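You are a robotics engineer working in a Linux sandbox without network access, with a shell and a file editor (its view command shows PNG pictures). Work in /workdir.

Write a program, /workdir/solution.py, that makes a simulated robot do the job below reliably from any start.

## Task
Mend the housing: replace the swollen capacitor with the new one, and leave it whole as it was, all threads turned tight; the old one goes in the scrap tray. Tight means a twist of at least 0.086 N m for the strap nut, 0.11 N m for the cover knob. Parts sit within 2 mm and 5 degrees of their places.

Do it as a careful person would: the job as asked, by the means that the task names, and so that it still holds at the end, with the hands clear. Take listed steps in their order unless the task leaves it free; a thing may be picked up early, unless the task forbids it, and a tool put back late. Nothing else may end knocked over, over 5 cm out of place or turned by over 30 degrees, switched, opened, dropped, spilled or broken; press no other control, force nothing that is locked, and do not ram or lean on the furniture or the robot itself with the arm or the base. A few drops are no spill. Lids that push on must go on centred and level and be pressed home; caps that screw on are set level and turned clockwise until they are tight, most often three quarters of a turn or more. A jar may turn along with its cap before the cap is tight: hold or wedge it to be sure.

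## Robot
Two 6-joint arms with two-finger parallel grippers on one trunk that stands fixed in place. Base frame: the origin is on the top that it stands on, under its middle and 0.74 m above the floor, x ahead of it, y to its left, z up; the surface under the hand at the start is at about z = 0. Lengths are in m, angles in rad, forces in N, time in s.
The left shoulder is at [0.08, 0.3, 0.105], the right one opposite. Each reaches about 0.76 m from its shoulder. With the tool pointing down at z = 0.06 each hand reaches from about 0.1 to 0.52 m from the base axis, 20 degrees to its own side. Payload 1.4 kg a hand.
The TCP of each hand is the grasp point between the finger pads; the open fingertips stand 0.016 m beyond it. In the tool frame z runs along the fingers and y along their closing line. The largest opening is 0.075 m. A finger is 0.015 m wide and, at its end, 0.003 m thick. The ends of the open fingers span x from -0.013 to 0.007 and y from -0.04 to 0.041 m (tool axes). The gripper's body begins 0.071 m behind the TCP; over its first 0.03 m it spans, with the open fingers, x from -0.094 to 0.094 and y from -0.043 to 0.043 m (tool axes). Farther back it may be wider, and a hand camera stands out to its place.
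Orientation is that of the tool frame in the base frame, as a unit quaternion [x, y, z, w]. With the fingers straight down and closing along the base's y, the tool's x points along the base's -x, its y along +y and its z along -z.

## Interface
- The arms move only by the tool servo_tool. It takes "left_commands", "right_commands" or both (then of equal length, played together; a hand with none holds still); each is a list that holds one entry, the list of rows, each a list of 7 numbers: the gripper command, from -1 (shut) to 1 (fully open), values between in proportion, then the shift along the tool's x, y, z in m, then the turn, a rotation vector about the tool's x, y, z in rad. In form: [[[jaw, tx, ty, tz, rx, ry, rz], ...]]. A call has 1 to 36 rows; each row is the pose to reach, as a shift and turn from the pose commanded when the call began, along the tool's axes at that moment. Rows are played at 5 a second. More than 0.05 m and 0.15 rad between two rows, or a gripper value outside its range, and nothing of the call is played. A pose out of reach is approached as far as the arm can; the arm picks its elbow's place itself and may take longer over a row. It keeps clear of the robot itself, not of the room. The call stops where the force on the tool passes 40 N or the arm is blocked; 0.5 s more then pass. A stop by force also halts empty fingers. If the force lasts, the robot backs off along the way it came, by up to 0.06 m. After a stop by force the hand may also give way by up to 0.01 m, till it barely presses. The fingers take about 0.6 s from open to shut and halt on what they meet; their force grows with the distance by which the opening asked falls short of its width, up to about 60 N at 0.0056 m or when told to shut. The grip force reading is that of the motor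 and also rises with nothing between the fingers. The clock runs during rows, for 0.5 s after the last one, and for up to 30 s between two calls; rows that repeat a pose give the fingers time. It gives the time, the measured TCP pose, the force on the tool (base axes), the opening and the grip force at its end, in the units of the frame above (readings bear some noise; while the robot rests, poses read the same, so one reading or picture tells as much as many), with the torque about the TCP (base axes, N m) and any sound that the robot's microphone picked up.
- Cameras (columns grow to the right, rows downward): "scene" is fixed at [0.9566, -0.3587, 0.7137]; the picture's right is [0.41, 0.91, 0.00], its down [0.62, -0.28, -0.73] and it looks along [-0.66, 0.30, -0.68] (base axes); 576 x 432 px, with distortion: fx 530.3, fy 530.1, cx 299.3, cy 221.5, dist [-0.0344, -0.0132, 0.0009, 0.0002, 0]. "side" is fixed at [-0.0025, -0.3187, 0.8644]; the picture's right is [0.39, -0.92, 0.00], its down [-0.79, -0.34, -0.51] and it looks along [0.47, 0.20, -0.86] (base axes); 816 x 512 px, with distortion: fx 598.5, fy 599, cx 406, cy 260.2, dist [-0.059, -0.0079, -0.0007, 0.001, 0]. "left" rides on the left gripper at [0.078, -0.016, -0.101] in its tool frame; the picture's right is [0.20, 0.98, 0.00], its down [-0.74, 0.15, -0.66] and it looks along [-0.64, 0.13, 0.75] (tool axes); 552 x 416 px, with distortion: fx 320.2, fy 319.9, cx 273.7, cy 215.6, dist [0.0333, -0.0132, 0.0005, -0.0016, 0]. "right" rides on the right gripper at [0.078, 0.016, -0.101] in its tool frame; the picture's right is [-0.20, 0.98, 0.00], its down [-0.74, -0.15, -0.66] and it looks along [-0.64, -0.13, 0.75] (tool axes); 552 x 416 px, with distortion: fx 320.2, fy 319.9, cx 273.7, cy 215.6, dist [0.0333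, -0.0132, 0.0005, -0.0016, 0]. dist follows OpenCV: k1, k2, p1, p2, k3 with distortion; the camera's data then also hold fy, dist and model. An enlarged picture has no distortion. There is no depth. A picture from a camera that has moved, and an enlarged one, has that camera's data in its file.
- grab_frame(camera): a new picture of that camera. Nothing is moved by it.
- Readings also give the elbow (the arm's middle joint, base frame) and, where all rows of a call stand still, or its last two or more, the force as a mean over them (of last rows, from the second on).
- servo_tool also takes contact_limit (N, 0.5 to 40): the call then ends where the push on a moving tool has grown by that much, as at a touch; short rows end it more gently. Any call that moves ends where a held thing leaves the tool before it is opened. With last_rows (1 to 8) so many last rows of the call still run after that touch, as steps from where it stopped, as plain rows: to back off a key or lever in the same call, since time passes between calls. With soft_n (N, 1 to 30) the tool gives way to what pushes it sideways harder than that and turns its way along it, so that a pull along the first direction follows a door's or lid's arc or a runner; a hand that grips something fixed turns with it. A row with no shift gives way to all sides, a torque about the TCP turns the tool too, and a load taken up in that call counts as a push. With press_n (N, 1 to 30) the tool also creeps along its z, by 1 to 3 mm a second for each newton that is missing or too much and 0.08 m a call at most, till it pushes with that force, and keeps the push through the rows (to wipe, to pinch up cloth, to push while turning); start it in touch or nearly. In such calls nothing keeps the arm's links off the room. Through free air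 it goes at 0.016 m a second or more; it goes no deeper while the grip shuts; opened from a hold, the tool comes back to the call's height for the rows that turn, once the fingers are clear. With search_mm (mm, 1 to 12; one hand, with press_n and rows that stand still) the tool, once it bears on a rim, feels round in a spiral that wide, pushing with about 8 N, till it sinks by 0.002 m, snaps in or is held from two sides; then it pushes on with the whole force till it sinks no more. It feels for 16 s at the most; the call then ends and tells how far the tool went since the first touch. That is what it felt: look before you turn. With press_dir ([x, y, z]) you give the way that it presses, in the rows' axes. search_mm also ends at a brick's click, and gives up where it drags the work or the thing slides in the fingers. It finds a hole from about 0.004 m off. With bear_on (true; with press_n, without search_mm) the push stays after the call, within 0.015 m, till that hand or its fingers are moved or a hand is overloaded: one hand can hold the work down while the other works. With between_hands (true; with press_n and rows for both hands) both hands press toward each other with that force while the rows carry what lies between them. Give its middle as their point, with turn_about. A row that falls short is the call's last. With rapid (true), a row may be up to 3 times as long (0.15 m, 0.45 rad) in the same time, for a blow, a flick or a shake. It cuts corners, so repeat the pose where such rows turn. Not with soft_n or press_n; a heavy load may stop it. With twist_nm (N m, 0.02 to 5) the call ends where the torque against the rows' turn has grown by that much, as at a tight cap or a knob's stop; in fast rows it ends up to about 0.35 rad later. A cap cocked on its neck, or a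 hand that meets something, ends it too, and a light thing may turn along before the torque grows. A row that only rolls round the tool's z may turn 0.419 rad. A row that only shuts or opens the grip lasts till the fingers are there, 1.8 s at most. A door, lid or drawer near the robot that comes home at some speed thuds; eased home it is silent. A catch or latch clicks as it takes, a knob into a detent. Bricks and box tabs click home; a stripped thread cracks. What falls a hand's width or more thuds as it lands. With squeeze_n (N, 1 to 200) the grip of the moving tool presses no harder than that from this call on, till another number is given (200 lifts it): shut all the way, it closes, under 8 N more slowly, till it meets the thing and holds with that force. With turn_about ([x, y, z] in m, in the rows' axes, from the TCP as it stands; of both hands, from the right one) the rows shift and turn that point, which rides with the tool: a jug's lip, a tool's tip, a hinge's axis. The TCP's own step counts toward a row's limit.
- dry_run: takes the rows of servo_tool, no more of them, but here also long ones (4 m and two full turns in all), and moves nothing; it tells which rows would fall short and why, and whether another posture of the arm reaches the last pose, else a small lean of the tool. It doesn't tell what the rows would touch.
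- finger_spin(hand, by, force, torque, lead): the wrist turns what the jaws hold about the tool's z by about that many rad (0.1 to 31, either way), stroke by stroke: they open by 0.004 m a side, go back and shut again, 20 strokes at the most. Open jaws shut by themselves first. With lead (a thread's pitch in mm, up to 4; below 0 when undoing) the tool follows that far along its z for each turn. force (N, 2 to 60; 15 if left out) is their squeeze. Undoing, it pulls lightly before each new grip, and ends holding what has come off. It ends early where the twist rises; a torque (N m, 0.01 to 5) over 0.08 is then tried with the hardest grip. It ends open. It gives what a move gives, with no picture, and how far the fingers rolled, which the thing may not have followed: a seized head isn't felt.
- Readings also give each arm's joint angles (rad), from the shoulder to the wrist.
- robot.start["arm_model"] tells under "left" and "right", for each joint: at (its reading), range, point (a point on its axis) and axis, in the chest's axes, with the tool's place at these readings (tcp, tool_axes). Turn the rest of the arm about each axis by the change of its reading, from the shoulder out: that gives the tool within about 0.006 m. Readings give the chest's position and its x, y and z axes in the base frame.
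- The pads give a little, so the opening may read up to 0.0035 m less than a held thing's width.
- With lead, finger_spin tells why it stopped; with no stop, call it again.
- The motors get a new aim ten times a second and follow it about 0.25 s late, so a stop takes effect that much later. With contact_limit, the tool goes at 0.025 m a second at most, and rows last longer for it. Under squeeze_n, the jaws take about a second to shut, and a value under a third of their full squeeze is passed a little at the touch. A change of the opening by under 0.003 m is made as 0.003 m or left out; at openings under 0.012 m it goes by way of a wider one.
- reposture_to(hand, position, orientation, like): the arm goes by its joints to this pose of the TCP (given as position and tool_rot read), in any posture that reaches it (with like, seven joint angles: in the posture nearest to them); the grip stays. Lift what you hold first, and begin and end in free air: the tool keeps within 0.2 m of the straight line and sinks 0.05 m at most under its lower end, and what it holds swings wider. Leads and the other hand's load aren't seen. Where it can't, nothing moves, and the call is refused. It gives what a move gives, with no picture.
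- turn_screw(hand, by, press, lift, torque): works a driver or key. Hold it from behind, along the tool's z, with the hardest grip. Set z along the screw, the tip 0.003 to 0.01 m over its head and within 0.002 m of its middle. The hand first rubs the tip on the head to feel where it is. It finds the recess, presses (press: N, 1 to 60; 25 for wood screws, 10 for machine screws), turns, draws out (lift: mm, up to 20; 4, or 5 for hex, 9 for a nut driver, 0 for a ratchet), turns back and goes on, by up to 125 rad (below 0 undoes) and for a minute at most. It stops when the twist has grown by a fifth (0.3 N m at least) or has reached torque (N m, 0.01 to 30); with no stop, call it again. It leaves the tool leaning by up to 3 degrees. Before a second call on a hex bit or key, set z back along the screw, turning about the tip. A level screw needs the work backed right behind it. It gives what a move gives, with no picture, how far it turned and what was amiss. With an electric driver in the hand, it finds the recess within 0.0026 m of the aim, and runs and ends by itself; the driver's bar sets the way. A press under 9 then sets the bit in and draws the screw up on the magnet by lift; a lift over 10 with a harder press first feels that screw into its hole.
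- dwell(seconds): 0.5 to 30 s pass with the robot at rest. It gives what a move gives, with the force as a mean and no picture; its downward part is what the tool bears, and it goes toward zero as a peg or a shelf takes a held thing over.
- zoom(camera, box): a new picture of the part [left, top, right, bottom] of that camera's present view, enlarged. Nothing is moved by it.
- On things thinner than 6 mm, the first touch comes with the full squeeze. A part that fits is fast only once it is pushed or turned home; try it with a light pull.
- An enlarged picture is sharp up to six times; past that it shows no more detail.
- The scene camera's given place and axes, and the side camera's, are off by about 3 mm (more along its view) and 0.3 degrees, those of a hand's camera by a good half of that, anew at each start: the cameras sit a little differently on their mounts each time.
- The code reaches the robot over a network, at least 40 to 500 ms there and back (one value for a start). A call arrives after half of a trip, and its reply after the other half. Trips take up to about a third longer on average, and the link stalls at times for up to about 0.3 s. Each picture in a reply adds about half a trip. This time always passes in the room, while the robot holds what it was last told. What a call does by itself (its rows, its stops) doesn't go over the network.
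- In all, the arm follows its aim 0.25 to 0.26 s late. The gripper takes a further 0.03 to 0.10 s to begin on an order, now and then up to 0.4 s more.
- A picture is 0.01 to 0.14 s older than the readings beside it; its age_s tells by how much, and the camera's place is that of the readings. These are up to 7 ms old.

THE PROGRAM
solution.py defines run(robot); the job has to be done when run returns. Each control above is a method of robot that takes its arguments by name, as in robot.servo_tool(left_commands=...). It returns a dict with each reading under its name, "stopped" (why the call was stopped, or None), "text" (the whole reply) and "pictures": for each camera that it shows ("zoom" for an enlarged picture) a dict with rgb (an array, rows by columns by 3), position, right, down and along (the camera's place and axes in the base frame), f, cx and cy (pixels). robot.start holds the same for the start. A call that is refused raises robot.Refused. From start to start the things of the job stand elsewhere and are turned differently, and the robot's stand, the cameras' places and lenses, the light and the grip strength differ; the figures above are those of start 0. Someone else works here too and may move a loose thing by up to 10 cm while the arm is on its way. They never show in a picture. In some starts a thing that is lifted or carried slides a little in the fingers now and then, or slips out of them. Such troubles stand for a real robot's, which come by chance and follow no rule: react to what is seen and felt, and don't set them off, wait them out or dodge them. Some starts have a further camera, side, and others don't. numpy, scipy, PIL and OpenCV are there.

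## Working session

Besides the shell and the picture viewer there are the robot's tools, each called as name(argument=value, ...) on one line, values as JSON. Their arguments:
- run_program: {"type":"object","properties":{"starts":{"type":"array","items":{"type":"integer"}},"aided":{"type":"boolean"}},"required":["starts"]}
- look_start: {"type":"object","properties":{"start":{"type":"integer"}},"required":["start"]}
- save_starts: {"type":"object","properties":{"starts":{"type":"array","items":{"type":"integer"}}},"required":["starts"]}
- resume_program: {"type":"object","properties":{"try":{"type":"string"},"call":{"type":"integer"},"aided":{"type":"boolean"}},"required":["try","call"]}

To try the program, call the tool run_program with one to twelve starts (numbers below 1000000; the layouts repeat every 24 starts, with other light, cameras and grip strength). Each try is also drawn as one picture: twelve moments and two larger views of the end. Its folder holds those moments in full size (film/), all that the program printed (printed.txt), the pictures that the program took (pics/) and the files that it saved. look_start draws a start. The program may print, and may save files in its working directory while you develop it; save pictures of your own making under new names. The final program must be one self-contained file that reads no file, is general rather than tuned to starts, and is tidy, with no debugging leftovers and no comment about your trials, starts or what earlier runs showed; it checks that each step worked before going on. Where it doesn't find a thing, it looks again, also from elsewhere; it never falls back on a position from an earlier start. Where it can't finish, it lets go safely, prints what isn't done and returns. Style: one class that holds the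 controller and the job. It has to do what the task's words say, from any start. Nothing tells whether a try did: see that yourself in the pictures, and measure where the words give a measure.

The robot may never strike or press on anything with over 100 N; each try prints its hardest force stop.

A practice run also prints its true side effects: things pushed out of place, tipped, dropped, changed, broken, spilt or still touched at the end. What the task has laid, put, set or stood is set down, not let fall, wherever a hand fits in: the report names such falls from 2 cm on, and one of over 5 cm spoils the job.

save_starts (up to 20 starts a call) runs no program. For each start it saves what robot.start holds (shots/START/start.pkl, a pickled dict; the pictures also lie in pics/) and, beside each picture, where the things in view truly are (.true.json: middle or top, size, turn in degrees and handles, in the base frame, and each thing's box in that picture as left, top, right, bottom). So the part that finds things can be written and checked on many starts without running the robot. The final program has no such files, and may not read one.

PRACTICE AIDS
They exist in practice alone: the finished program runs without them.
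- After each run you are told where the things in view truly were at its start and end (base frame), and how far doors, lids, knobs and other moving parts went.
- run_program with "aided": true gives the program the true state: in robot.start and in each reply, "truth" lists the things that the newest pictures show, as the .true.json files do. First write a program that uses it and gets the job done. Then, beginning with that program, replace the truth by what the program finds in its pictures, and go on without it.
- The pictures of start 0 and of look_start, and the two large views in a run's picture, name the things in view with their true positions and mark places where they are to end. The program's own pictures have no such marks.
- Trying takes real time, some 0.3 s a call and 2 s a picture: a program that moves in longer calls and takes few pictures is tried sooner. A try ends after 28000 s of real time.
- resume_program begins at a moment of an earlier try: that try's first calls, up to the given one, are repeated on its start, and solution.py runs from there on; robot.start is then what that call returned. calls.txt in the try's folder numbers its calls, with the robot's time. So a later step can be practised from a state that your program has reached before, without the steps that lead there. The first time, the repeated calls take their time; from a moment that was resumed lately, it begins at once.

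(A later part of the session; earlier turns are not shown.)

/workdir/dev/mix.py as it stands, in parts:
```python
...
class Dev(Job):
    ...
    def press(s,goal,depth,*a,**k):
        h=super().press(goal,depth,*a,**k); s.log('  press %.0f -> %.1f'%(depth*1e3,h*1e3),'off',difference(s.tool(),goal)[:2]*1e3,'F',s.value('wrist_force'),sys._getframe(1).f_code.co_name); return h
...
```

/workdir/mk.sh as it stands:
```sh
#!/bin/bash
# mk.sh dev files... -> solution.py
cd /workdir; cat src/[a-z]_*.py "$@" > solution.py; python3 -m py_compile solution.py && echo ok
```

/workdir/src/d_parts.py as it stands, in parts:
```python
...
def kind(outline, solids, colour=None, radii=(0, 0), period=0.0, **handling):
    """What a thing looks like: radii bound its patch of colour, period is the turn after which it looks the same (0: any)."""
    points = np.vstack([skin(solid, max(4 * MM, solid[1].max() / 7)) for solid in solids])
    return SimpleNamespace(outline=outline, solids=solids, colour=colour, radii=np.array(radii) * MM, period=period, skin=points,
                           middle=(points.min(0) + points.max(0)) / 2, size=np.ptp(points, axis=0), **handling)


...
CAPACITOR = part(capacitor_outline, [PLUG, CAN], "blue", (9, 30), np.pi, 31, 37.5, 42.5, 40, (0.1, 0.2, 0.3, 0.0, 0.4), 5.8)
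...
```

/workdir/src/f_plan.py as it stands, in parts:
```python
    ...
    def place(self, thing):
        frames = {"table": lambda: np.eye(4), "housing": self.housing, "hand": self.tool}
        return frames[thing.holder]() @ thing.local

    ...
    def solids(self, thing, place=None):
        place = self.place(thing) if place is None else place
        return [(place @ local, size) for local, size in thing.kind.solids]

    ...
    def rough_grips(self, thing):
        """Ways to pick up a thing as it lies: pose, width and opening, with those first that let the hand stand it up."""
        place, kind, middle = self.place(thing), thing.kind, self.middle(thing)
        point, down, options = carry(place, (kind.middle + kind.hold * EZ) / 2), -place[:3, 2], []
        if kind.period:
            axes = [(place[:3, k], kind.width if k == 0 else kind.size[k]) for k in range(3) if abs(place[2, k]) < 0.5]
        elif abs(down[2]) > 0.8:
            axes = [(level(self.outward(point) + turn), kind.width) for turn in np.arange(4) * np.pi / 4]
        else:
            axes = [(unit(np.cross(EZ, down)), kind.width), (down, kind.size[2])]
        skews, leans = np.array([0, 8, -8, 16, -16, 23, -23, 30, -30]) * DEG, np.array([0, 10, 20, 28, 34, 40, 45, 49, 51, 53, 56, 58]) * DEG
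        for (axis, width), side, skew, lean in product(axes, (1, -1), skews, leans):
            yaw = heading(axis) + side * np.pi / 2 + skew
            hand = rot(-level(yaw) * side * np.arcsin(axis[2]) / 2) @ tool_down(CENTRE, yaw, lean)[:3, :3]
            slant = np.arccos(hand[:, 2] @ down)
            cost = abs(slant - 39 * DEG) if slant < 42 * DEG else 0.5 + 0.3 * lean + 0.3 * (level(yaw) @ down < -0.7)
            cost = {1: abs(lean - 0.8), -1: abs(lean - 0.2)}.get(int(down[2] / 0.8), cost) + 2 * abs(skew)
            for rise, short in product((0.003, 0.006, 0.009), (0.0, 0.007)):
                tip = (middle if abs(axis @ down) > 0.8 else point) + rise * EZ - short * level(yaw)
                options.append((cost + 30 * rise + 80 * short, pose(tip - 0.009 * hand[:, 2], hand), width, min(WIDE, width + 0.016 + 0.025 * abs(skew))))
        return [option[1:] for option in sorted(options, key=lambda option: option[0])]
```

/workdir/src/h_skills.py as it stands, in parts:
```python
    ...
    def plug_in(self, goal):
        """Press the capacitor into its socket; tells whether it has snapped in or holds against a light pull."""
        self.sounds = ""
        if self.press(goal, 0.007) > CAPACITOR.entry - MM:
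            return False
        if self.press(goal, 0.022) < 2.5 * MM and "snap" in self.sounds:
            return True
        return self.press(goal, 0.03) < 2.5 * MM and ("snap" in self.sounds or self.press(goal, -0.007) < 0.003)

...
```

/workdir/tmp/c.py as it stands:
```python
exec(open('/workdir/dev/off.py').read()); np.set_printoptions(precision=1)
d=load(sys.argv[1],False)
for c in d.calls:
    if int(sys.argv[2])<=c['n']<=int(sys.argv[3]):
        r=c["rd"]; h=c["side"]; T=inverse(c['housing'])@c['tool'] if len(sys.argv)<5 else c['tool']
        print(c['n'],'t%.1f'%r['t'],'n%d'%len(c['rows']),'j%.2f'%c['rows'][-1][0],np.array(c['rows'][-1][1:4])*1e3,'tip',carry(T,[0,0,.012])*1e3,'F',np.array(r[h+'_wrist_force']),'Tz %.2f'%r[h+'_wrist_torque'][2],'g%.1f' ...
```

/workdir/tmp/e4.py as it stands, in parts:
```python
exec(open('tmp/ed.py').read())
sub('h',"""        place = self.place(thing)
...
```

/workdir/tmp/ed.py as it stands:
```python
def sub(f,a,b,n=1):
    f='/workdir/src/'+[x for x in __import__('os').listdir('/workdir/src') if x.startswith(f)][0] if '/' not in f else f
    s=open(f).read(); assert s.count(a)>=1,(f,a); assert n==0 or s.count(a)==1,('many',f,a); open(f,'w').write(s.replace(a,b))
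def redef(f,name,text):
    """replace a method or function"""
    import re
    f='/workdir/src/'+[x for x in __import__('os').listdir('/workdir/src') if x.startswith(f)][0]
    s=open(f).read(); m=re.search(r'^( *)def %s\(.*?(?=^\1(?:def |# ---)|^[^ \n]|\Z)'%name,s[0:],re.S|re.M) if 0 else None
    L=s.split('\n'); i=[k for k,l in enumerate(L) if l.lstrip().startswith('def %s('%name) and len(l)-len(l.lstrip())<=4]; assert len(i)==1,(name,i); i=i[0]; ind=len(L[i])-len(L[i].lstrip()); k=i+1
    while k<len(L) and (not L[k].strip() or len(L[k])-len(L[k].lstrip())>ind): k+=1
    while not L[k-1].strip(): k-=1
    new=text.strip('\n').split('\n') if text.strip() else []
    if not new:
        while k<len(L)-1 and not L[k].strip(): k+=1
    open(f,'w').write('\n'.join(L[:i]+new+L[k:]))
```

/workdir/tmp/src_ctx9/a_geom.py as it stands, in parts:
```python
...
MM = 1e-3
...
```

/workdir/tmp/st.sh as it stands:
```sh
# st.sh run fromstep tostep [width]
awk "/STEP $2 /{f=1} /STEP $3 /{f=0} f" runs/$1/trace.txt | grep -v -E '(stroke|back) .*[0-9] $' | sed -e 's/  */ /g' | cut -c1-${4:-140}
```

```bash
cd /workdir && for r in 99 121 126 127 128; do echo "--- $r"; grep -B5 -E '!!' runs/041_start$r/trace.txt | grep -v STEP | sed -e 's/  */ /g' | cut -c1-135; done
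```

```text
--- 99
17 28 make_out new capacitor d[23.9 12.9 10.5] r[ 67.9 -68.7 -51.5] sup 0.91 n136 v8 err[ 1. 0. -6.] tilt 92/90
17 28 spot new capacitor d[23.9 12.9 10.5] r[ 67.9 -68.7 -51.5] err[ 1. 0. -6.] tilt 92/90
18 28 sight_flat sup 0.69 n247 v9
23 40 sight False new capacitor d[0. 0. 0.] r[0. 0. 0.] sup 0.25 n117 v10 err[-86. -47. -0.] tilt 92/90
23 40 !! Mishap the new capacitor is not where it was @ prepare>stand_up>pick
--
32 53 make_out new capacitor d[84.8 49.4 -0.4] r[12.9 5.6 -1.1] sup 1.00 n131 v13 err[-2. 3. 0.] tilt 89/90
32 53 spot new capacitor d[84.8 49.4 -0.4] r[12.9 5.6 -1.1] err[-2. 3. 0.] tilt 89/90
35 59 sight new capacitor d[ 3.2 -1. 5.5] r[-1.2 -3.4 -0.8] sup 1.00 n102 v14 err[2. 2. 5.] tilt 92/90
38 62 sight new capacitor d[-0.8 0.2 -0.3] r[-0. 0. -0.] sup 1.00 n102 v15 err[1. 3. 5.] tilt 92/90
46 70 MISS gap 52.9/37.5
48 73 !! Mishap the fingers missed the new capacitor @ prepare>stand_up>pick>missed>missed
--
442 763 sight_housing housing d[-0.2 -0.1 0. ] r[0. 0. 0.1] err[-1. -1. -1.] mis 44
447 769 press 7 -> 6.1 off [ 0.1 -0.5] F [ 3.5 -0.6 8.2] plug_in
451 775 sight_held new capacitor d[ 0.1 0. -0. ] r[-0. 0.1 0. ] sup 0.77 n79 v65
453 779 press 4 -> 5.6 off [-1. 0.] F [ 3.5 -0.8 8.9] <genexpr>
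453 779 release new capacitor table [309.1 259.8 5.6] tilt 0
456 782 !! Mishap the new capacitor does not go onto its seat @ put_on>fit>seat
--- 121
287 564 sight_flat tray d[2.4 2.4 0. ] r[0. 0. 0.2] sup 0.83 n161 v42 err[ 1. -1. -0.]
287 564 spot tray d[2.4 2.4 0. ] r[0. 0. 0.2] err[ 1. -1. -0.]
291 572 sight_held old capacitor d[ 0.5 0.1 -0.5] r[-0. -1. 0.1] sup 1.00 n67 v43
295 577 press 4 -> 0.3 off [ 3.2 -1.5] F [ 4.5 -1.4 2.4] <genexpr>
295 577 release old capacitor table [637.3 108.9 6.8] tilt 27
299 581 !! Mishap a place is out of the arm's reach @ scrap>set_down>slide
--
369 660 press 7 -> 5.8 off [-0.5 1.6] F [ 0.6 -1.7 12.4] plug_in
372 665 sight_held new capacitor d[-0.1 0. 0.5] r[ 0. 0.3 -0.2] sup 1.00 n68 v56
374 668 press 4 -> -1.6 off [-1.2 0.6] F [ 0.5 -0.6 5.6] <genexpr>
375 669 press 9 -> -1.8 off [-1.4 0.6] F [ 2. -0.6 9.9] <genexpr>
375 669 release new capacitor table [258.6 165.5 -1.8] tilt 0
378 672 !! Mishap the new capacitor does not go onto its seat @ put_on>fit>seat
--
614 1054 stroke -0.09 pull 0 raised 0.3 d[ 0.4 -0.1 -1.1] gap 15.8 Tz 0.21 
617 1056 sight_housing housing d[-0. -0. 0.] r[ 0. 0. -0.1] sup 0.94 n252 v90 err[-1. -0. -1.] mis 6
618 1056 sight_seated h 0.3 tilt 0.8 nut 1 d[-0. -0.1 0. ] r[ 0. 0. -0.1] sup 0.87 n97 v91 err[-1. -0. -0.]
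621 1061 sight False cover d[0. 0. 0.] r[0. 0. 0.] sup 0.06 n207 v92 err[90. 39. -1.]
621 1061 !! Mishap the cover is not where it was @ put_on>fetch>pick
--- 126
19 32 spot new capacitor d[-12.5 -26.9 23.7] r[-95.3 25.8 -25.5] err[ 2. -4. -2.] tilt 98/97
27 54 sight new capacitor d[ 0.4 -0.5 0.5] r[1. 1.4 0.7] sup 0.92 n112 v9 err[ 2. -4. -1.] tilt 97/97
31 59 sight new capacitor d[ 0.5 0.5 -0.2] r[ 0. -0.1 -0.5] sup 1.00 n128 v10 err[ 3. -4. -1.] tilt 97/97
41 72 MISS gap 67.0/37.5
46 78 !! Mishap the fingers missed the new capacitor @ prepare>stand_up>pick>missed>missed
--- 127
379 642 release new capacitor housing [ 0. -31.2 18. ] tilt 0
383 645 sight_housing housing d[0. 0.1 0. ] r[0. 0. 0.] sup 0.91 n436 v58 err[ 1. -0. -1.] mis 12
384 645 sight_seated h 0.2 tilt 1.8 new capacitor d[0.1 0.1 0. ] r[0. 0. 0.] sup 0.99 n99 v59 err[ 1. -1. -0.] tilt 0/2
387 650 sight False strap d[0. 0. 0.] r[0. 0. 0.] sup 0.17 n118 v60 err[53. 20. -1.]
387 650 !! Mishap the strap is not where it was @ put_on>fetch>pick
--
396 656 spot strap d[-57.2 -22. 2.1] r[0. 0. 5.5] err[-4. -2. 1.]
399 663 sight strap d[0.8 0.6 0.1] r[0. 0. 0.3] sup 0.97 n141 v64 err[-3. -1. 1.]
401 664 sight strap d[0.5 0.2 0.1] r[ 0. 0. -0.1] sup 0.94 n140 v65 err[-3. -1. 1.]
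405 668 grasp strap lean 10 r 139
406 670 MISS gap 11.2/14.0
408 672 !! Mishap the fingers missed the strap @ put_on>fetch>stand_up>pick>grasp>grasp>missed>missed
--- 128
22 47 call None rm can: row 18 (row 18: the arm would meet the robot's body; short by 0.005 m and 0.0 rad) F [ 1.4 -0.7 1. ]
23 47 sight new capacitor d[ 0. -0.3 -1.4] r[ 0.8 -0.1 0.2] sup 1.00 n79 v8 err[-3. -2. -1.] tilt 97/97
26 50 sight new capacitor d[-0.4 0.1 -0.1] r[-0.1 0.2 -0.4] sup 1.00 n102 v9 err[-4. -2. -1.] tilt 97/97
34 58 MISS gap 53.0/37.5
36 60 !! Mishap the fingers missed the new capacitor @ prepare>stand_up>pick>missed>missed
--
505 928 stroke -0.09 pull 0 raised 0.3 d[ 0.6 0.5 -0.2] gap 15.9 Tz 0.24 
508 930 sight_housing housing d[ 0.1 -0. 0. ] r[0. 0. 0.1] sup 0.87 n225 v73 err[ 0. -0. -1.] mis 50
509 930 sight_seated h 1.0 tilt 0.9 nut 1 d[0.1 0. 0. ] r[0. 0. 0.1] sup 0.84 n97 v74 err[-1. 0. -0.]
512 934 sight False cover d[0. 0. 0.] r[0. 0. 0.] sup 0.12 n202 v75 err[-19. 96. 1.]
512 934 !! Mishap the cover is not where it was @ put_on>fetch>pick
```

```bash
cd /workdir && python3 tmp/c.py 041_start99 36 47 150; echo; python3 tmp/c.py 041_start128 24 35 150; echo; python3 tmp/c.py 041_start126 28 42 150; for r in 99 121; do bash tmp/st.sh 041_start$r 11 12 125 | grep -v "sight_housing"; done
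```

```text
37 t61.6 n3 j0.43 [ 6.7 -0.9 18.7] tip [197.7 212.   38.4] F [-1.6 -0.7  0.9] Tz -0.01 g52.9 L [-3.5 -0.7  9.  -5.5 -2.  -4. ] 
40 t64.2 n3 j0.43 [13.7  0.1 20.2] tip [197.7 212.1  38.4] F [-1.9 -1.1  0.5] Tz -0.01 g52.9 L [-3.5  6.5  9.  -5.5 -2.  -4. ] 
42 t66.3 n3 j0.43 [13.  -0.5 19.7] tip [197.7 212.2  38.3] F [-0.9 -1.9  1.1] Tz 0.02 g52.9 L [-3.5  6.5  9.  -5.5 -2.  -4. ] 
44 t68.4 n3 j0.43 [13.  -0.7 19.6] tip [197.7 212.2  38.3] F [-0.3 -0.7  0.2] Tz 0.01 g52.9 L [-3.5  6.5  9.  -5.5 -2.  -4. ] 
46 t70.5 n3 j0.43 [13.  -0.7 19.6] tip [197.7 212.3  38.2] F [ 0.9 -1.4 -0.3] Tz 0.02 g52.9 L [-3.5  6.5  9.  -5.5 -2.  -4. ] 
47 t71.6 n1 j0.60 [0. 0. 0.] tip [197.6 212.3  38.2] F [-0.5  0.2  0.1] Tz 0.01 g60.1 L [-3.5  4.6  9.  -5.5 -1.7 -4. ] 

25 t49.7 n4 j0.43 [15.1 -0.7 20.5] tip [-92.5 164.9  64.3] F [ 1.1 -0.1  0.5] Tz 0.01 g53.0 L [ 3.5  6.5  9.  -5.5  2.   4. ] 
28 t51.9 n6 j0.43 [25.1 -0.1 36.3] tip [-92.5 164.9  64.2] F [ 0.9 -0.2 -0.5] Tz -0.03 g53.0 L [ 3.5  6.5  9.  -5.5  2.   4. ] 
30 t53.9 n5 j0.43 [25.  -0.1 36.3] tip [-92.5 164.9  64.2] F [ 0.1 -0.2  2.2] Tz -0.05 g53.0 L [ 3.5  6.5  9.  -5.5  2.   4. ] 
32 t55.8 n5 j0.43 [25.  -0.1 36.3] tip [-92.3 164.8  64.2] F [1.4 0.6 1. ] Tz -0.05 g53.0 L [ 3.5  6.5  9.  -5.5  2.   4. ] 
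34 t57.8 n5 j0.43 [24.9 -0.2 36.4] tip [-92.3 164.8  64.2] F [ 1.3 -0.5  1.4] Tz -0.06 g53.0 L [ 3.5  6.5  9.  -5.5  2.   4. ] 
35 t58.8 n1 j0.60 [0. 0. 0.] tip [-92.3 165.1  64. ] F [0.8 0.7 1.5] Tz 0.03 g60.1 L [ 2.9  2.9  9.  -5.5  1.8  4. ] 

30 t59.0 n4 j0.78 [18.9  3.4 18.8] tip [729.6 -56.9  43.4] F [-3.4 -1.3 -1.3] Tz -0.01 g67.0 L [ 0.8 -6.5  5.   0.9 -2.  -2.5] 
33 t62.1 n2 j0.78 [13.4  0.7 14.2] tip [735.3 -54.3  24.5] F [-4.4 -1.6  0.1] Tz 0.02 g67.0 L [ 2.2 -1.3 -9.   5.5  2.   4. ] 
36 t66.0 n1 j0.78 [-5.7 -2.3 -4.6] tip [734.2 -55.   25.2] F [-1.4 -0.1 -0.4] Tz 0.01 g67.0 L [ 1.7 -6.5  1.   0.7  2.   1.9] 
39 t69.6 n1 j0.78 [-0.4 -1.3 -0.7] tip [732.3 -56.1  24.6] F [3.9 1.  0. ] Tz -0.01 g67.0 L [ 0.6 -4.2 -1.  -5.5  2.  -0.4] 
41 t72.0 n1 j0.78 [-5.5 -1.3  0.1] tip [736.1 -55.3  36.8] F [-4.6 -1.5 -0.3] Tz 0.02 g67.0 L [-0.6  4.6  4.2 -5.5 -0.8 -0.3] 
385 697 == STEP 11 fit the new capacitor real 525
389 705 sight new capacitor d[ 2.4 2.8 -0.8] r[ 0. 0. -1.6] sup 1.00 n102 v55 err[-3. 0. -1.]
391 707 sight new capacitor d[ 0.5 -0. -0.3] r[0. 0. 0.2] sup 1.00 n102 v56 err[-2. 0. -1.]
395 711 grasp new capacitor lean 6 r 236
396 713 gap 37.1/37.5
400 721 sight_held new capacitor d[3.4 0.4 0.3] r[-0.1 -2.6 0.1] sup 0.96 n78 v58
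405 728 press 7 -> 8.3 off [-1. 0.7] F [ 0.5 1.1 11.7] plug_in
411 735 press 7 -> 5.9 off [-0.6 -0. ] F [ 1. -0.6 12.4] plug_in
414 736 sight_held new capacitor d[-2.1 0. -0.6] r[-0.1 -5.1 0.2] sup 0.91 n79 v60
419 742 press 7 -> 6.6 off [-0.4 0.6] F [ 2.3 -0.3 15.3] plug_in
425 748 press 7 -> 5.2 off [-0.5 -0.5] F [ 1.9 -0.4 13.2] plug_in
428 749 sight_held new capacitor d[ 0.1 -0.1 -0.3] r[-0. -0.2 0. ] sup 0.94 n79 v62
433 756 press 7 -> 6.0 off [0.9 0.2] F [2.8 1.4 8.9] plug_in
439 762 press 7 -> 6.2 off [-1.2 0.7] F [3.4 0.9 7.5] plug_in
442 763 sight_held new capacitor d[ 0.1 0. -0.3] r[-0. -0.2 0. ] sup 0.93 n79 v64
447 769 press 7 -> 6.1 off [ 0.1 -0.5] F [ 3.5 -0.6 8.2] plug_in
451 775 sight_held new capacitor d[ 0.1 0. -0. ] r[-0. 0.1 0. ] sup 0.77 n79 v65
453 779 press 4 -> 5.6 off [-1. 0.] F [ 3.5 -0.8 8.9] <genexpr>
453 779 release new capacitor table [309.1 259.8 5.6] tilt 0
456 782 !! Mishap the new capacitor does not go onto its seat @ put_on>fit>seat
460 786 sight new capacitor d[-0.3 -0.1 -4.8] r[ 0. 0. -0.1] sup 1.00 n102 v66 err[-2. 1. 0.]
462 788 sight new capacitor d[ 1.2 0.3 -0.3] r[0. 0. 0.2] sup 1.00 n102 v67 err[-1. 1. 0.]
465 791 grasp new capacitor lean 6 r 252
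466 793 gap 37.1/37.5
470 799 sight_held new capacitor d[-1.4 0.1 -0.8] r[-0. -0.6 0.1] sup 1.00 n72 v69
475 805 press 7 -> 4.5 off [-0.1 0.3] F [ 0.5 -1.6 9.7] plug_in
476 808 call None heard: snap F [ 2.1 -0.9 14.2]
476 808 press 22 -> -1.2 off [-0.1 0.3] F [ 2.1 -0.9 14.2] plug_in
476 808 release new capacitor housing [ 0. -31.2 18. ] tilt 0
481 811 sight_seated h 0.5 tilt 1.3 new capacitor d[ 0. -0.1 0. ] r[0. 0. 0.1] sup 1.00 n98 v71 err[-0. -0. -0.] tilt 0/1
308 592 == STEP 11 fit the new capacitor real 444
312 603 sight new capacitor d[ 0.7 0.4 -2.6] r[ 0. 0. -0.8] sup 1.00 n102 v46 err[-3. -0. -2.]
314 605 sight new capacitor d[-0.3 0.3 -0.5] r[0. 0. 0.1] sup 1.00 n102 v47 err[-4. 0. -2.]
317 608 grasp new capacitor lean 6 r 239
318 610 gap 37.0/37.5
322 615 sight_held new capacitor d[ 0.1 -0.1 -1. ] r[-0. -1.2 -0.1] sup 1.00 n68 v49
327 621 press 7 -> 5.3 off [-0.6 0.9] F [ 0.8 -1.7 10.5] plug_in
333 627 press 7 -> 5.3 off [ 0.4 -0.3] F [ 1.1 -0.5 10.4] plug_in
336 628 sight_held new capacitor d[-0.1 0. 0.1] r[-0. -0.1 0.2] sup 1.00 n69 v51
341 633 press 7 -> 6.6 off [-0.3 0.7] F [ 2.4 -1.8 10.5] plug_in
347 640 press 7 -> 5.1 off [-0.7 0.8] F [ 1.1 -1.6 9.2] plug_in
350 641 sight_held new capacitor d[ 0.2 -0. -0. ] r[-0. 0.3 0.1] sup 1.00 n68 v53
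355 647 press 7 -> 6.3 off [-1.9 0.7] F [ 0.8 -1.3 10.1] plug_in
361 653 press 7 -> 6.1 off [-0.7 1.4] F [ 1.6 -1. 11.2] plug_in
364 654 sight_held new capacitor d[-0.3 0. -0. ] r[-0. -0.7 -0.1] sup 1.00 n69 v55
369 660 press 7 -> 5.8 off [-0.5 1.6] F [ 0.6 -1.7 12.4] plug_in
372 665 sight_held new capacitor d[-0.1 0. 0.5] r[ 0. 0.3 -0.2] sup 1.00 n68 v56
374 668 press 4 -> -1.6 off [-1.2 0.6] F [ 0.5 -0.6 5.6] <genexpr>
375 669 press 9 -> -1.8 off [-1.4 0.6] F [ 2. -0.6 9.9] <genexpr>
375 669 release new capacitor table [258.6 165.5 -1.8] tilt 0
378 672 !! Mishap the new capacitor does not go onto its seat @ put_on>fit>seat
382 676 sight new capacitor d[-0.3 -0.2 0.8] r[ 0. 0. -0.] sup 1.00 n102 v57 err[-4. 0. -1.]
384 677 sight new capacitor d[ 0.1 0.1 -0.1] r[ 0. 0. -0.1] sup 1.00 n102 v58 err[-4. 0. -2.]
388 681 grasp new capacitor lean 6 r 238
389 682 gap 37.0/37.5
393 688 sight_held new capacitor d[ 0.2 0. -0.3] r[-0. -0.9 0. ] sup 1.00 n65 v60
398 694 press 7 -> 6.6 off [ 1.7 -1.3] F [ 0. -1.1 10.2] plug_in
404 700 press 7 -> 6.2 off [0.3 0.4] F [ 2. -1.4 11.6] plug_in
407 701 sight_held new capacitor d[-0. -0. -0.1] r[-0. -0.2 0. ] sup 1.00 n66 v62
412 707 press 7 -> 4.9 off [-1.6 0.5] F [-0.1 -0.7 10.3] plug_in
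418 713 press 7 -> 3.9 off [ 0.4 -0. ] F [1.3 0.1 7.6] plug_in
419 716 call None heard: snap F [ 0.6 0.7 13.2]
419 716 press 22 -> -0.9 off [0.6 0.1] F [ 0.6 0.7 13.2] plug_in
419 716 release new capacitor housing [ 0. -31.2 18. ] tilt 0
424 719 sight_seated h 0.8 tilt 0.6 new capacitor d[-0. -0.1 0. ] r[ 0. 0. -0.] sup 1.00 n96 v64 err[-3. -0. -0.] tilt 0/1
```

```bash
cd /workdir && for f in runs/03[2-9]*/trace.txt runs/04*/trace.txt; do l=$(grep "plug_in\|<lambda>" $f | grep -E "press (7|22|30|-7) " | sed -E 's/.*press (-?[0-9]+) -> ([-0-9.]+) .*F \[.* +([-0-9.]+) *\].*/\1:\2(\3)/' | tr '\n' ' '); [ -n "$l" ] && echo "$(echo $f | cut -d/ -f2 | sed s/_start/:/) $l"; done | cut -c1-200
```

```text
038:108 7:3.8(10.6) 22:-0.2(18.) 
038:116 7:3.4(9.7) 22:-0.9(16.9) 
038:73 7:4.0(8.1) 22:-1.7(12.7) 
038:80 7:4.7(10.8) 22:-1.2(17.7) 
038:98 7:5.6(10.6) 7:5.1(12.9) 7:4.5(10.9) 22:-1.8(14.9) 
038:99 7:6.0(9.2) 7:5.8(7.8) 7:4.1(7.4) 22:1.3(13.1) 30:-1.7(16.8) 
040:104 7:2.7(8.7) 22:-1.2(17.8) 
040:109 7:3.9(8.8) 22:-1.2(18.) 
040:115 7:5.6(9.6) 7:5.6(10.) 7:3.8(9.3) 22:-2.1(11.5) 
040:116 7:4.2(10.9) 22:0.4(20.3) 
040:119 7:3.9(9.5) 22:-1.9(17.6) 
040:73 7:5.6(10.4) 7:5.6(8.5) 7:5.9(9.8) 7:4.0(8.) 22:-1.7(13.5) 
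041:103 7:3.1(9.8) 22:-1.6(13.3) 
041:121 7:5.3(10.5) 7:5.3(10.4) 7:6.6(10.5) 7:5.1(9.2) 7:6.3(10.1) 7:6.1(11.2) 7:5.8(12.4) 7:6.6(10.2) 7:6.2(11.6) 7:4.9(10.3) 7:3.9(7.6) 22:-0.9(13.2) 
041:122 7:3.6(9.9) 22:-2.7(14.9) 
041:123 7:5.6(10.1) 7:4.4(5.) 22:3.6(13.4) 30:-1.6(15.3) 
041:124 7:4.9(11.1) 7:3.0(10.3) 22:-1.1(16.5) 
041:125 7:4.5(11.) 22:2.8(15.5) 30:-2.0(18.7) 
041:126 7:5.7(8.1) 7:3.1(9.5) 22:-1.8(14.9) 
041:127 7:5.1(9.7) 7:6.7(10.7) 7:6.5(9.2) 7:6.2(10.6) 7:3.4(9.6) 22:-1.7(15.) 
041:128 7:5.9(12.4) 7:3.3(10.2) 22:-1.0(16.9) 
041:99 7:8.3(11.7) 7:5.9(12.4) 7:6.6(15.3) 7:5.2(13.2) 7:6.0(8.9) 7:6.2(7.5) 7:6.1(8.2) 7:4.5(9.7) 22:-1.2(14.2) 
```

```bash
cd /workdir && cat > tmp/e5.py <<'EOF'
exec(open('tmp/ed.py').read())
sub('h',"""        if self.press(goal, 0.007) > CAPACITOR.entry - MM:
            return False
""","""        height = self.press(goal, 0.007)
        if height > CAPACITOR.entry + 0.4 * MM or height > CAPACITOR.entry - MM and self.press(goal, 0.013) > height - MM:
            return False
""")
sub('f',"""            axes = [(place[:3, k], kind.width if k == 0 else kind.size[k]) for k in range(3) if abs(place[2, k]) < 0.5]
""","""            widths = kind.width, kind.solids[-1][1][1], kind.size[2]
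            axes = [(axis, width) for axis, width in zip(place[:3, :3].T, widths) if abs(axis[2]) < 0.5]
""")
EOF
python3 tmp/e5.py; echo "DROP=dict(nut=.4,knob=.25,strap=.35,new=.15,old=.3,cover=.15,most=3)" > tmp/cfg.py; ./mk.sh dev/mix.py tmp/cfg.py
```

```text
ok
```

run_program(starts=[0,1,3,6,8,11,16,4], aided=true)

```text
start 0: the program ran to its end; ended at 1594 s after 843 calls; force stops 0; side effects: none; picture: runs/042_start0/film.png
truly, at the start (base frame, m): brown switch housing middle [0.392, -0.092, 0.049], turned -34.0 degrees; housing cover middle [0.392, -0.092, 0.052], turned -34.0 degrees; new capacitor middle [0.641, -0.089, 0.021], turned -41.0 degrees; cover knob middle [0.392, -0.092, 0.097], turned -34.0 degrees; scrap top [0.198, -0.075, 0.004], turned 10.0 degrees; switch housing leaflet middle [0.487, 0.143, 0.133], turned -5.0 degrees; scrap tray middle [0.198, -0.075, 0.015], turned 10.0 degrees; spares board middle [0.686, -0.095, 0.01], turned 22.0 degrees
truly, at the end (base frame, m): brown switch housing middle [0.391, -0.093, 0.049], turned -34.0 degrees; housing cover middle [0.391, -0.092, 0.052], turned -36.0 degrees; new capacitor middle [0.374, -0.118, 0.037], turned -34.0 degrees; cover knob middle [0.391, -0.093, 0.097], turned 70.0 degrees; swollen capacitor middle [0.197, -0.079, 0.023], turned -29.0 degrees; scrap top [0.198, -0.075, 0.004], turned 10.0 degrees; switch housing leaflet middle [0.487, 0.143, 0.133], turned -5.0 degrees; scrap tray middle [0.198, -0.075, 0.015], turned 10.0 degrees
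Trying again: the new capacitor slipped out of the fingers.
Trying again: the new capacitor slipped out of the fingers.
Trying again: the nut 1 slipped out of the fingers.
Trying again: the strap does not go onto its seat.
Trying again: the nut 2 is not where it was.
The capacitor is replaced and the housing is closed and tight.

start 1: the program ran to its end; ended at 718 s after 340 calls; force stops 0; side effects: none; picture: runs/042_start1/film.png
truly, at the start (base frame, m): brown switch housing middle [0.389, 0.142, 0.049], turned 165.0 degrees; housing cover middle [0.389, 0.142, 0.052], turned 165.0 degrees; new capacitor middle [0.177, 0.089, 0.021], turned 120.0 degrees; cover knob middle [0.389, 0.142, 0.097], turned 165.0 degrees; scrap top [0.641, 0.111, 0.004], turned 171.0 degrees; switch housing leaflet middle [0.493, -0.099, 0.133], turned 179.0 degrees; scrap tray middle [0.641, 0.111, 0.015], turned 171.0 degrees; spares board middle [0.187, 0.046, 0.01], turned -158.0 degrees
truly, at the end (base frame, m): brown switch housing middle [0.389, 0.142, 0.049], turned 165.0 degrees; capacitor strap middle [0.379, 0.23, 0.006], turned -159.0 degrees; housing cover middle [0.303, 0.274, 0.036], turned -176.0 degrees; new capacitor middle [0.398, 0.172, 0.037], turned -16.0 degrees; strap nut middle [0.4, 0.319, 0.006], turned -139.0 degrees; strap nut middle [0.309, 0.123, 0.006], turned -105.0 degrees; cover knob middle [0.421, 0.263, 0.009], turned -148.0 degrees; swollen capacitor middle [0.619, 0.116, 0.014], turned -110.0 degrees; scrap top [0.641, 0.111, 0.004], turned 171.0 degrees; switch housing leaflet middle [0.493, -0.099, 0.133], turned 179.0 degrees; spares board middle [0.187, 0.046, 0.01], turned -158.0 degrees; scrap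 tray middle [0.641, 0.111, 0.015], turned 171.0 degrees
Trying again: the nut 1 slipped out of the fingers.
Trying again: the nut 2 slipped out of the fingers.
Trying again: the strap slipped out of the fingers.
Stopped: the strap lies where the hand cannot take it. Not done: fit the strap; fit the nut 2; fit the nut 1; fit the cover; fit the knob; clear the hands.

start 3: the program ran to its end; ended at 1165 s after 673 calls; force stops 0; side effects: none; picture: runs/042_start3/film.png
truly, at the start (base frame, m): brown switch housing middle [0.427, 0.221, 0.049], turned -173.0 degrees; housing cover middle [0.427, 0.221, 0.052], turned -173.0 degrees; new capacitor middle [0.121, 0.164, 0.016], turned -79.0 degrees; cover knob middle [0.427, 0.221, 0.097], turned -173.0 degrees; scrap top [0.644, 0.054, 0.004], turned 174.0 degrees; switch housing leaflet middle [0.412, -0.138, 0.133], turned 177.0 degrees; spares board middle [0.156, 0.074, 0.01], turned 170.0 degrees; scrap tray middle [0.644, 0.054, 0.015], turned 174.0 degrees
truly, at the end (base frame, m): brown switch housing middle [0.427, 0.221, 0.049], turned -173.0 degrees; capacitor strap middle [0.422, 0.253, 0.062], turned -173.0 degrees; housing cover middle [0.203, 0.077, 0.046], turned 142.0 degrees; new capacitor middle [0.423, 0.252, 0.037], turned -173.0 degrees; strap nut middle [0.453, 0.256, 0.064], turned 92.0 degrees; strap nut middle [0.392, 0.248, 0.064], turned -39.0 degrees; cover knob middle [0.3, 0.199, 0.009], turned 104.0 degrees; swollen capacitor middle [0.649, 0.05, 0.014], turned -113.0 degrees; scrap top [0.644, 0.054, 0.004], turned 174.0 degrees; switch housing leaflet middle [0.412, -0.138, 0.133], turned 177.0 degrees; spares board middle [0.156, 0.073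, 0.01], turned 170.0 degrees; scrap tray middle [0.644, 0.054, 0.015], turned 174.0 degrees
Trying again: the new capacitor lies otherwise than it seemed.
Trying again: the cover slipped out of the fingers.
Trying again: the nut 1 slipped out of the fingers.
Trying again: the strap slipped out of the fingers.
Trying again: the nut 1 slipped out of the fingers.
Stopped: the cover cannot be found. Not done: fit the cover; fit the knob; clear the hands.

start 6: the program ran to its end; ended at 2076 s after 1575 calls; force stops 0; side effects: none; picture: runs/042_start6/film.png
truly, at the start (base frame, m): brown switch housing middle [0.379, -0.174, 0.049], turned 37.0 degrees; housing cover middle [0.379, -0.174, 0.052], turned 37.0 degrees; new capacitor middle [0.732, -0.055, 0.023], turned 148.0 degrees; cover knob middle [0.379, -0.174, 0.097], turned 37.0 degrees; scrap top [0.143, -0.122, 0.004], turned -20.0 degrees; switch housing leaflet middle [0.373, 0.124, 0.133], turned 9.0 degrees; scrap tray middle [0.143, -0.122, 0.015], turned -20.0 degrees; spares board middle [0.706, -0.083, 0.01], turned 22.0 degrees
truly, at the end (base frame, m): brown switch housing middle [0.379, -0.174, 0.049], turned 37.0 degrees; housing cover middle [0.38, -0.175, 0.052], turned 44.0 degrees; new capacitor middle [0.398, -0.199, 0.037], turned 37.0 degrees; cover knob middle [0.317, -0.287, 0.009], turned -12.0 degrees; swollen capacitor middle [0.144, -0.121, 0.023], turned -22.0 degrees; scrap top [0.143, -0.122, 0.004], turned -20.0 degrees; switch housing leaflet middle [0.373, 0.124, 0.133], turned 9.0 degrees; scrap tray middle [0.143, -0.122, 0.015], turned -20.0 degrees
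Trying again: the fingers missed the new capacitor.
Trying again: the fingers missed the new capacitor.
Trying again: the new capacitor slipped out of the fingers.
Trying again: the knob slipped out of the fingers.
Trying again: the nut 1 slipped out of the fingers.
Trying again: the cover is not where it was.
Trying again: the cover is not where it was.
Trying again: the knob does not go onto its seat.
Trying again: the knob does not go onto its seat.
Trying again: the knob does not go onto its seat.
Trying again: the knob does not go onto its seat.
Trying again: the knob does not go onto its seat.
Trying again: the knob does not go onto its seat.
Trying again: the knob does not go onto its seat.
Trying again: the knob does not go onto its seat.
Trying again: the knob does not go onto its seat.
Trying again: the knob does not go onto its seat.
Trying again: the knob does not go onto its seat.
Trying again: the knob does not go onto its seat.
Stopped: the knob does not go onto its seat. Not done: fit the knob; clear the hands.

start 8: the program ran to its end; ended at 1165 s after 649 calls; force stops 0; side effects: none; picture: runs/042_start8/film.png
truly, at the start (base frame, m): brown switch housing middle [0.205, 0.049, 0.049], turned 166.0 degrees; housing cover middle [0.205, 0.049, 0.052], turned 166.0 degrees; new capacitor middle [-0.107, 0.168, 0.023], turned 86.0 degrees; cover knob middle [0.205, 0.049, 0.097], turned 166.0 degrees; scrap top [0.261, -0.209, 0.004], turned 122.0 degrees; scrap tray middle [0.261, -0.209, 0.015], turned 122.0 degrees; rotor ring middle [0.216, -0.386, -0.19], turned 135.0 degrees; motor cover board middle [0.134, -0.304, -0.198], turned 135.0 degrees
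truly, at the end (base frame, m): brown switch housing middle [0.205, 0.049, 0.049], turned 166.0 degrees; housing cover middle [0.205, 0.049, 0.052], turned 168.0 degrees; new capacitor middle [0.213, 0.08, 0.037], turned 166.0 degrees; cover knob middle [0.205, 0.049, 0.097], turned -167.0 degrees; swollen capacitor middle [0.257, -0.197, 0.014], turned -159.0 degrees; scrap top [0.261, -0.209, 0.004], turned 122.0 degrees; scrap tray middle [0.261, -0.209, 0.015], turned 122.0 degrees; spares board middle [-0.14, 0.166, 0.01], turned 109.0 degrees; switch housing leaflet middle [-0.185, -0.096, 0.133], turned 140.0 degrees
Trying again: the fingers missed the new capacitor.
Trying again: the knob slipped out of the fingers.
Trying again: the nut 1 slipped out of the fingers.
Trying again: the nut 1 slipped out of the fingers.
The capacitor is replaced and the housing is closed and tight.

start 11: the program ran to its end; ended at 1957 s after 1009 calls; force stops 0; side effects: none; picture: runs/042_start11/film.png
truly, at the start (base frame, m): brown switch housing middle [0.22, -0.014, 0.049], turned -82.0 degrees; housing cover middle [0.22, -0.014, 0.052], turned -82.0 degrees; new capacitor middle [0.278, -0.196, 0.021], turned 25.0 degrees; cover knob middle [0.22, -0.014, 0.097], turned -82.0 degrees; scrap top [0.248, 0.389, 0.004], turned -89.0 degrees; scrap tray middle [0.248, 0.389, 0.015], turned -89.0 degrees; spares board middle [0.232, -0.196, 0.01], turned -93.0 degrees; switch housing leaflet middle [0.445, 0.042, 0.133], turned -85.0 degrees; teal t-shirt middle [0.26, -0.621, 0.002], its own corners (two of the hem, then the upper outer ends) [[0.078, -0.881, 0.002], [0.442, -0.881, 0.003], [0.534, -0.494, 0.003], [-0.014, -0.494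, 0.003]], the middle of its top edge [0.26, -0.397, 0.002], 100% lying open
truly, at the end (base frame, m): brown switch housing middle [0.219, -0.014, 0.049], turned -82.0 degrees; capacitor strap middle [0.188, -0.018, 0.062], turned -83.0 degrees; housing cover middle [0.22, -0.014, 0.052], turned -83.0 degrees; new capacitor middle [0.189, -0.019, 0.037], turned -83.0 degrees; strap nut middle [0.185, 0.013, 0.064], turned -8.0 degrees; strap nut middle [0.193, -0.049, 0.064], turned 110.0 degrees; cover knob middle [0.219, -0.014, 0.097], turned 83.0 degrees; swollen capacitor middle [0.248, 0.385, 0.023], turned -67.0 degrees; scrap top [0.248, 0.389, 0.004], turned -89.0 degrees; switch housing leaflet middle [0.445, 0.042, 0.133], turned -85.0 degrees; spares board middle [0.232, -0.196, 0.01], turned -93.0 degrees; scrap tray middle [0.248, 0.389, 0.015], turned -89.0 degrees; teal t-shirt middle [0.26, -0.621, 0.002], its own corners (two of the hem, then the upper outer ends) [[0.078, -0.881, 0.002], [0.442, -0.881, 0.003], [0.534, -0.494, 0.003], [-0.014, -0.494, 0.003]], the middle of its top edge [0.26, -0.397, 0.002], 100% lying open
Trying again: the new capacitor does not stay upright.
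Trying again: the new capacitor slipped out of the fingers.
Trying again: the fingers missed the new capacitor.
Trying again: the nut 1 slipped out of the fingers.
Trying again: the nut 2 slipped out of the fingers.
Trying again: the strap slipped out of the fingers.
Trying again: the fingers missed the nut 2.
The capacitor is replaced and the housing is closed and tight.

start 16: the program ran to its end; ended at 616 s after 341 calls; force stops 0; side effects: sw worn was dropped, not set down; picture: runs/042_start16/film.png
truly, at the start (base frame, m): brown switch housing middle [0.376, -0.137, 0.049], turned -17.0 degrees; housing cover middle [0.376, -0.137, 0.052], turned -17.0 degrees; new capacitor middle [0.67, -0.077, 0.021], turned 40.0 degrees; cover knob middle [0.376, -0.137, 0.097], turned -17.0 degrees; scrap top [0.13, -0.075, 0.004], turned -9.0 degrees; switch housing leaflet middle [0.406, 0.135, 0.133], turned 8.0 degrees; scrap tray middle [0.13, -0.075, 0.015], turned -9.0 degrees; spares board middle [0.692, -0.102, 0.01], turned 36.0 degrees
truly, at the end (base frame, m): brown switch housing middle [0.372, -0.142, 0.049], turned -22.0 degrees; capacitor strap middle [0.42, -0.314, 0.007], turned -64.0 degrees; housing cover middle [0.304, -0.279, 0.036], turned -40.0 degrees; new capacitor middle [0.243, -0.14, 0.019], turned -154.0 degrees; strap nut middle [0.195, -0.198, 0.008], turned 157.0 degrees; strap nut middle [0.415, -0.254, 0.006], turned 2.0 degrees; cover knob middle [0.267, -0.068, 0.009], turned -41.0 degrees; swollen capacitor middle [0.149, -0.053, 0.014], turned 168.0 degrees; scrap top [0.13, -0.075, 0.004], turned -9.0 degrees; switch housing leaflet middle [0.406, 0.135, 0.133], turned 8.0 degrees;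 scrap tray middle [0.13, -0.075, 0.015], turned -9.0 degrees
Trying again: the nut 1 slipped out of the fingers.
Trying again: the old capacitor slipped out of the fingers.
Trying again: there is no place to leave the old capacitor.
Trying again: there is no place to leave the old capacitor.
Trying again: there is no place to leave the old capacitor.
Trying again: there is no place to leave the old capacitor.
Trying again: there is no place to leave the old capacitor.
Trying again: there is no place to leave the old capacitor.
Trying again: there is no place to leave the old capacitor.
Trying again: there is no place to leave the old capacitor.
Trying again: there is no place to leave the old capacitor.
Trying again: there is no place to leave the old capacitor.
Trying again: there is no place to leave the old capacitor.
Stopped: there is no place to leave the old capacitor. Not done: put the old capacitor in the tray; fit the new capacitor; fit the strap; fit the nut 2; fit the nut 1; fit the cover; fit the knob; clear the hands.

start 4: the program ran to its end; ended at 789 s after 471 calls; force stops 0; side effects: none; picture: runs/042_start4/film.png
truly, at the start (base frame, m): brown switch housing middle [0.337, 0.157, 0.049], turned -173.0 degrees; housing cover middle [0.337, 0.157, 0.052], turned -173.0 degrees; new capacitor middle [0.192, 0.096, 0.021], turned -38.0 degrees; cover knob middle [0.337, 0.157, 0.097], turned -173.0 degrees; scrap top [0.648, 0.101, 0.004], turned -180.0 degrees; switch housing leaflet middle [0.464, -0.147, 0.133], turned 168.0 degrees; spares board middle [0.147, 0.115, 0.01], turned -168.0 degrees; scrap tray middle [0.648, 0.101, 0.015], turned -180.0 degrees
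truly, at the end (base frame, m): brown switch housing middle [0.337, 0.156, 0.049], turned -173.0 degrees; capacitor strap middle [0.332, 0.188, 0.062], turned -173.0 degrees; housing cover middle [0.425, 0.287, 0.036], turned -147.0 degrees; new capacitor middle [0.333, 0.187, 0.037], turned -172.0 degrees; strap nut middle [0.321, 0.322, 0.006], turned -136.0 degrees; strap nut middle [0.31, 0.109, 0.024], turned 148.0 degrees; cover knob middle [0.426, 0.287, 0.081], turned -1.0 degrees; swollen capacitor middle [0.678, 0.08, 0.014], turned 140.0 degrees; scrap top [0.65, 0.101, 0.004], turned -180.0 degrees; switch housing leaflet middle [0.464, -0.147, 0.133], turned 168.0 degrees; spares board middle [0.147, 0.115, 0.01], turned -168.0 degrees; scrap tray middle [0.65, 0.101, 0.015], turned -180.0 degrees
Trying again: the knob slipped out of the fingers.
Trying again: the nut 2 slipped out of the fingers.
Trying again: the old capacitor slipped out of the fingers.
Trying again: the new capacitor slipped out of the fingers.
Trying again: the new capacitor does not go onto its seat.
Stopped: the nut 2 lies where the hand cannot take it. Not done: fit the nut 2; fit the nut 1; fit the cover; fit the knob; clear the hands.
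```

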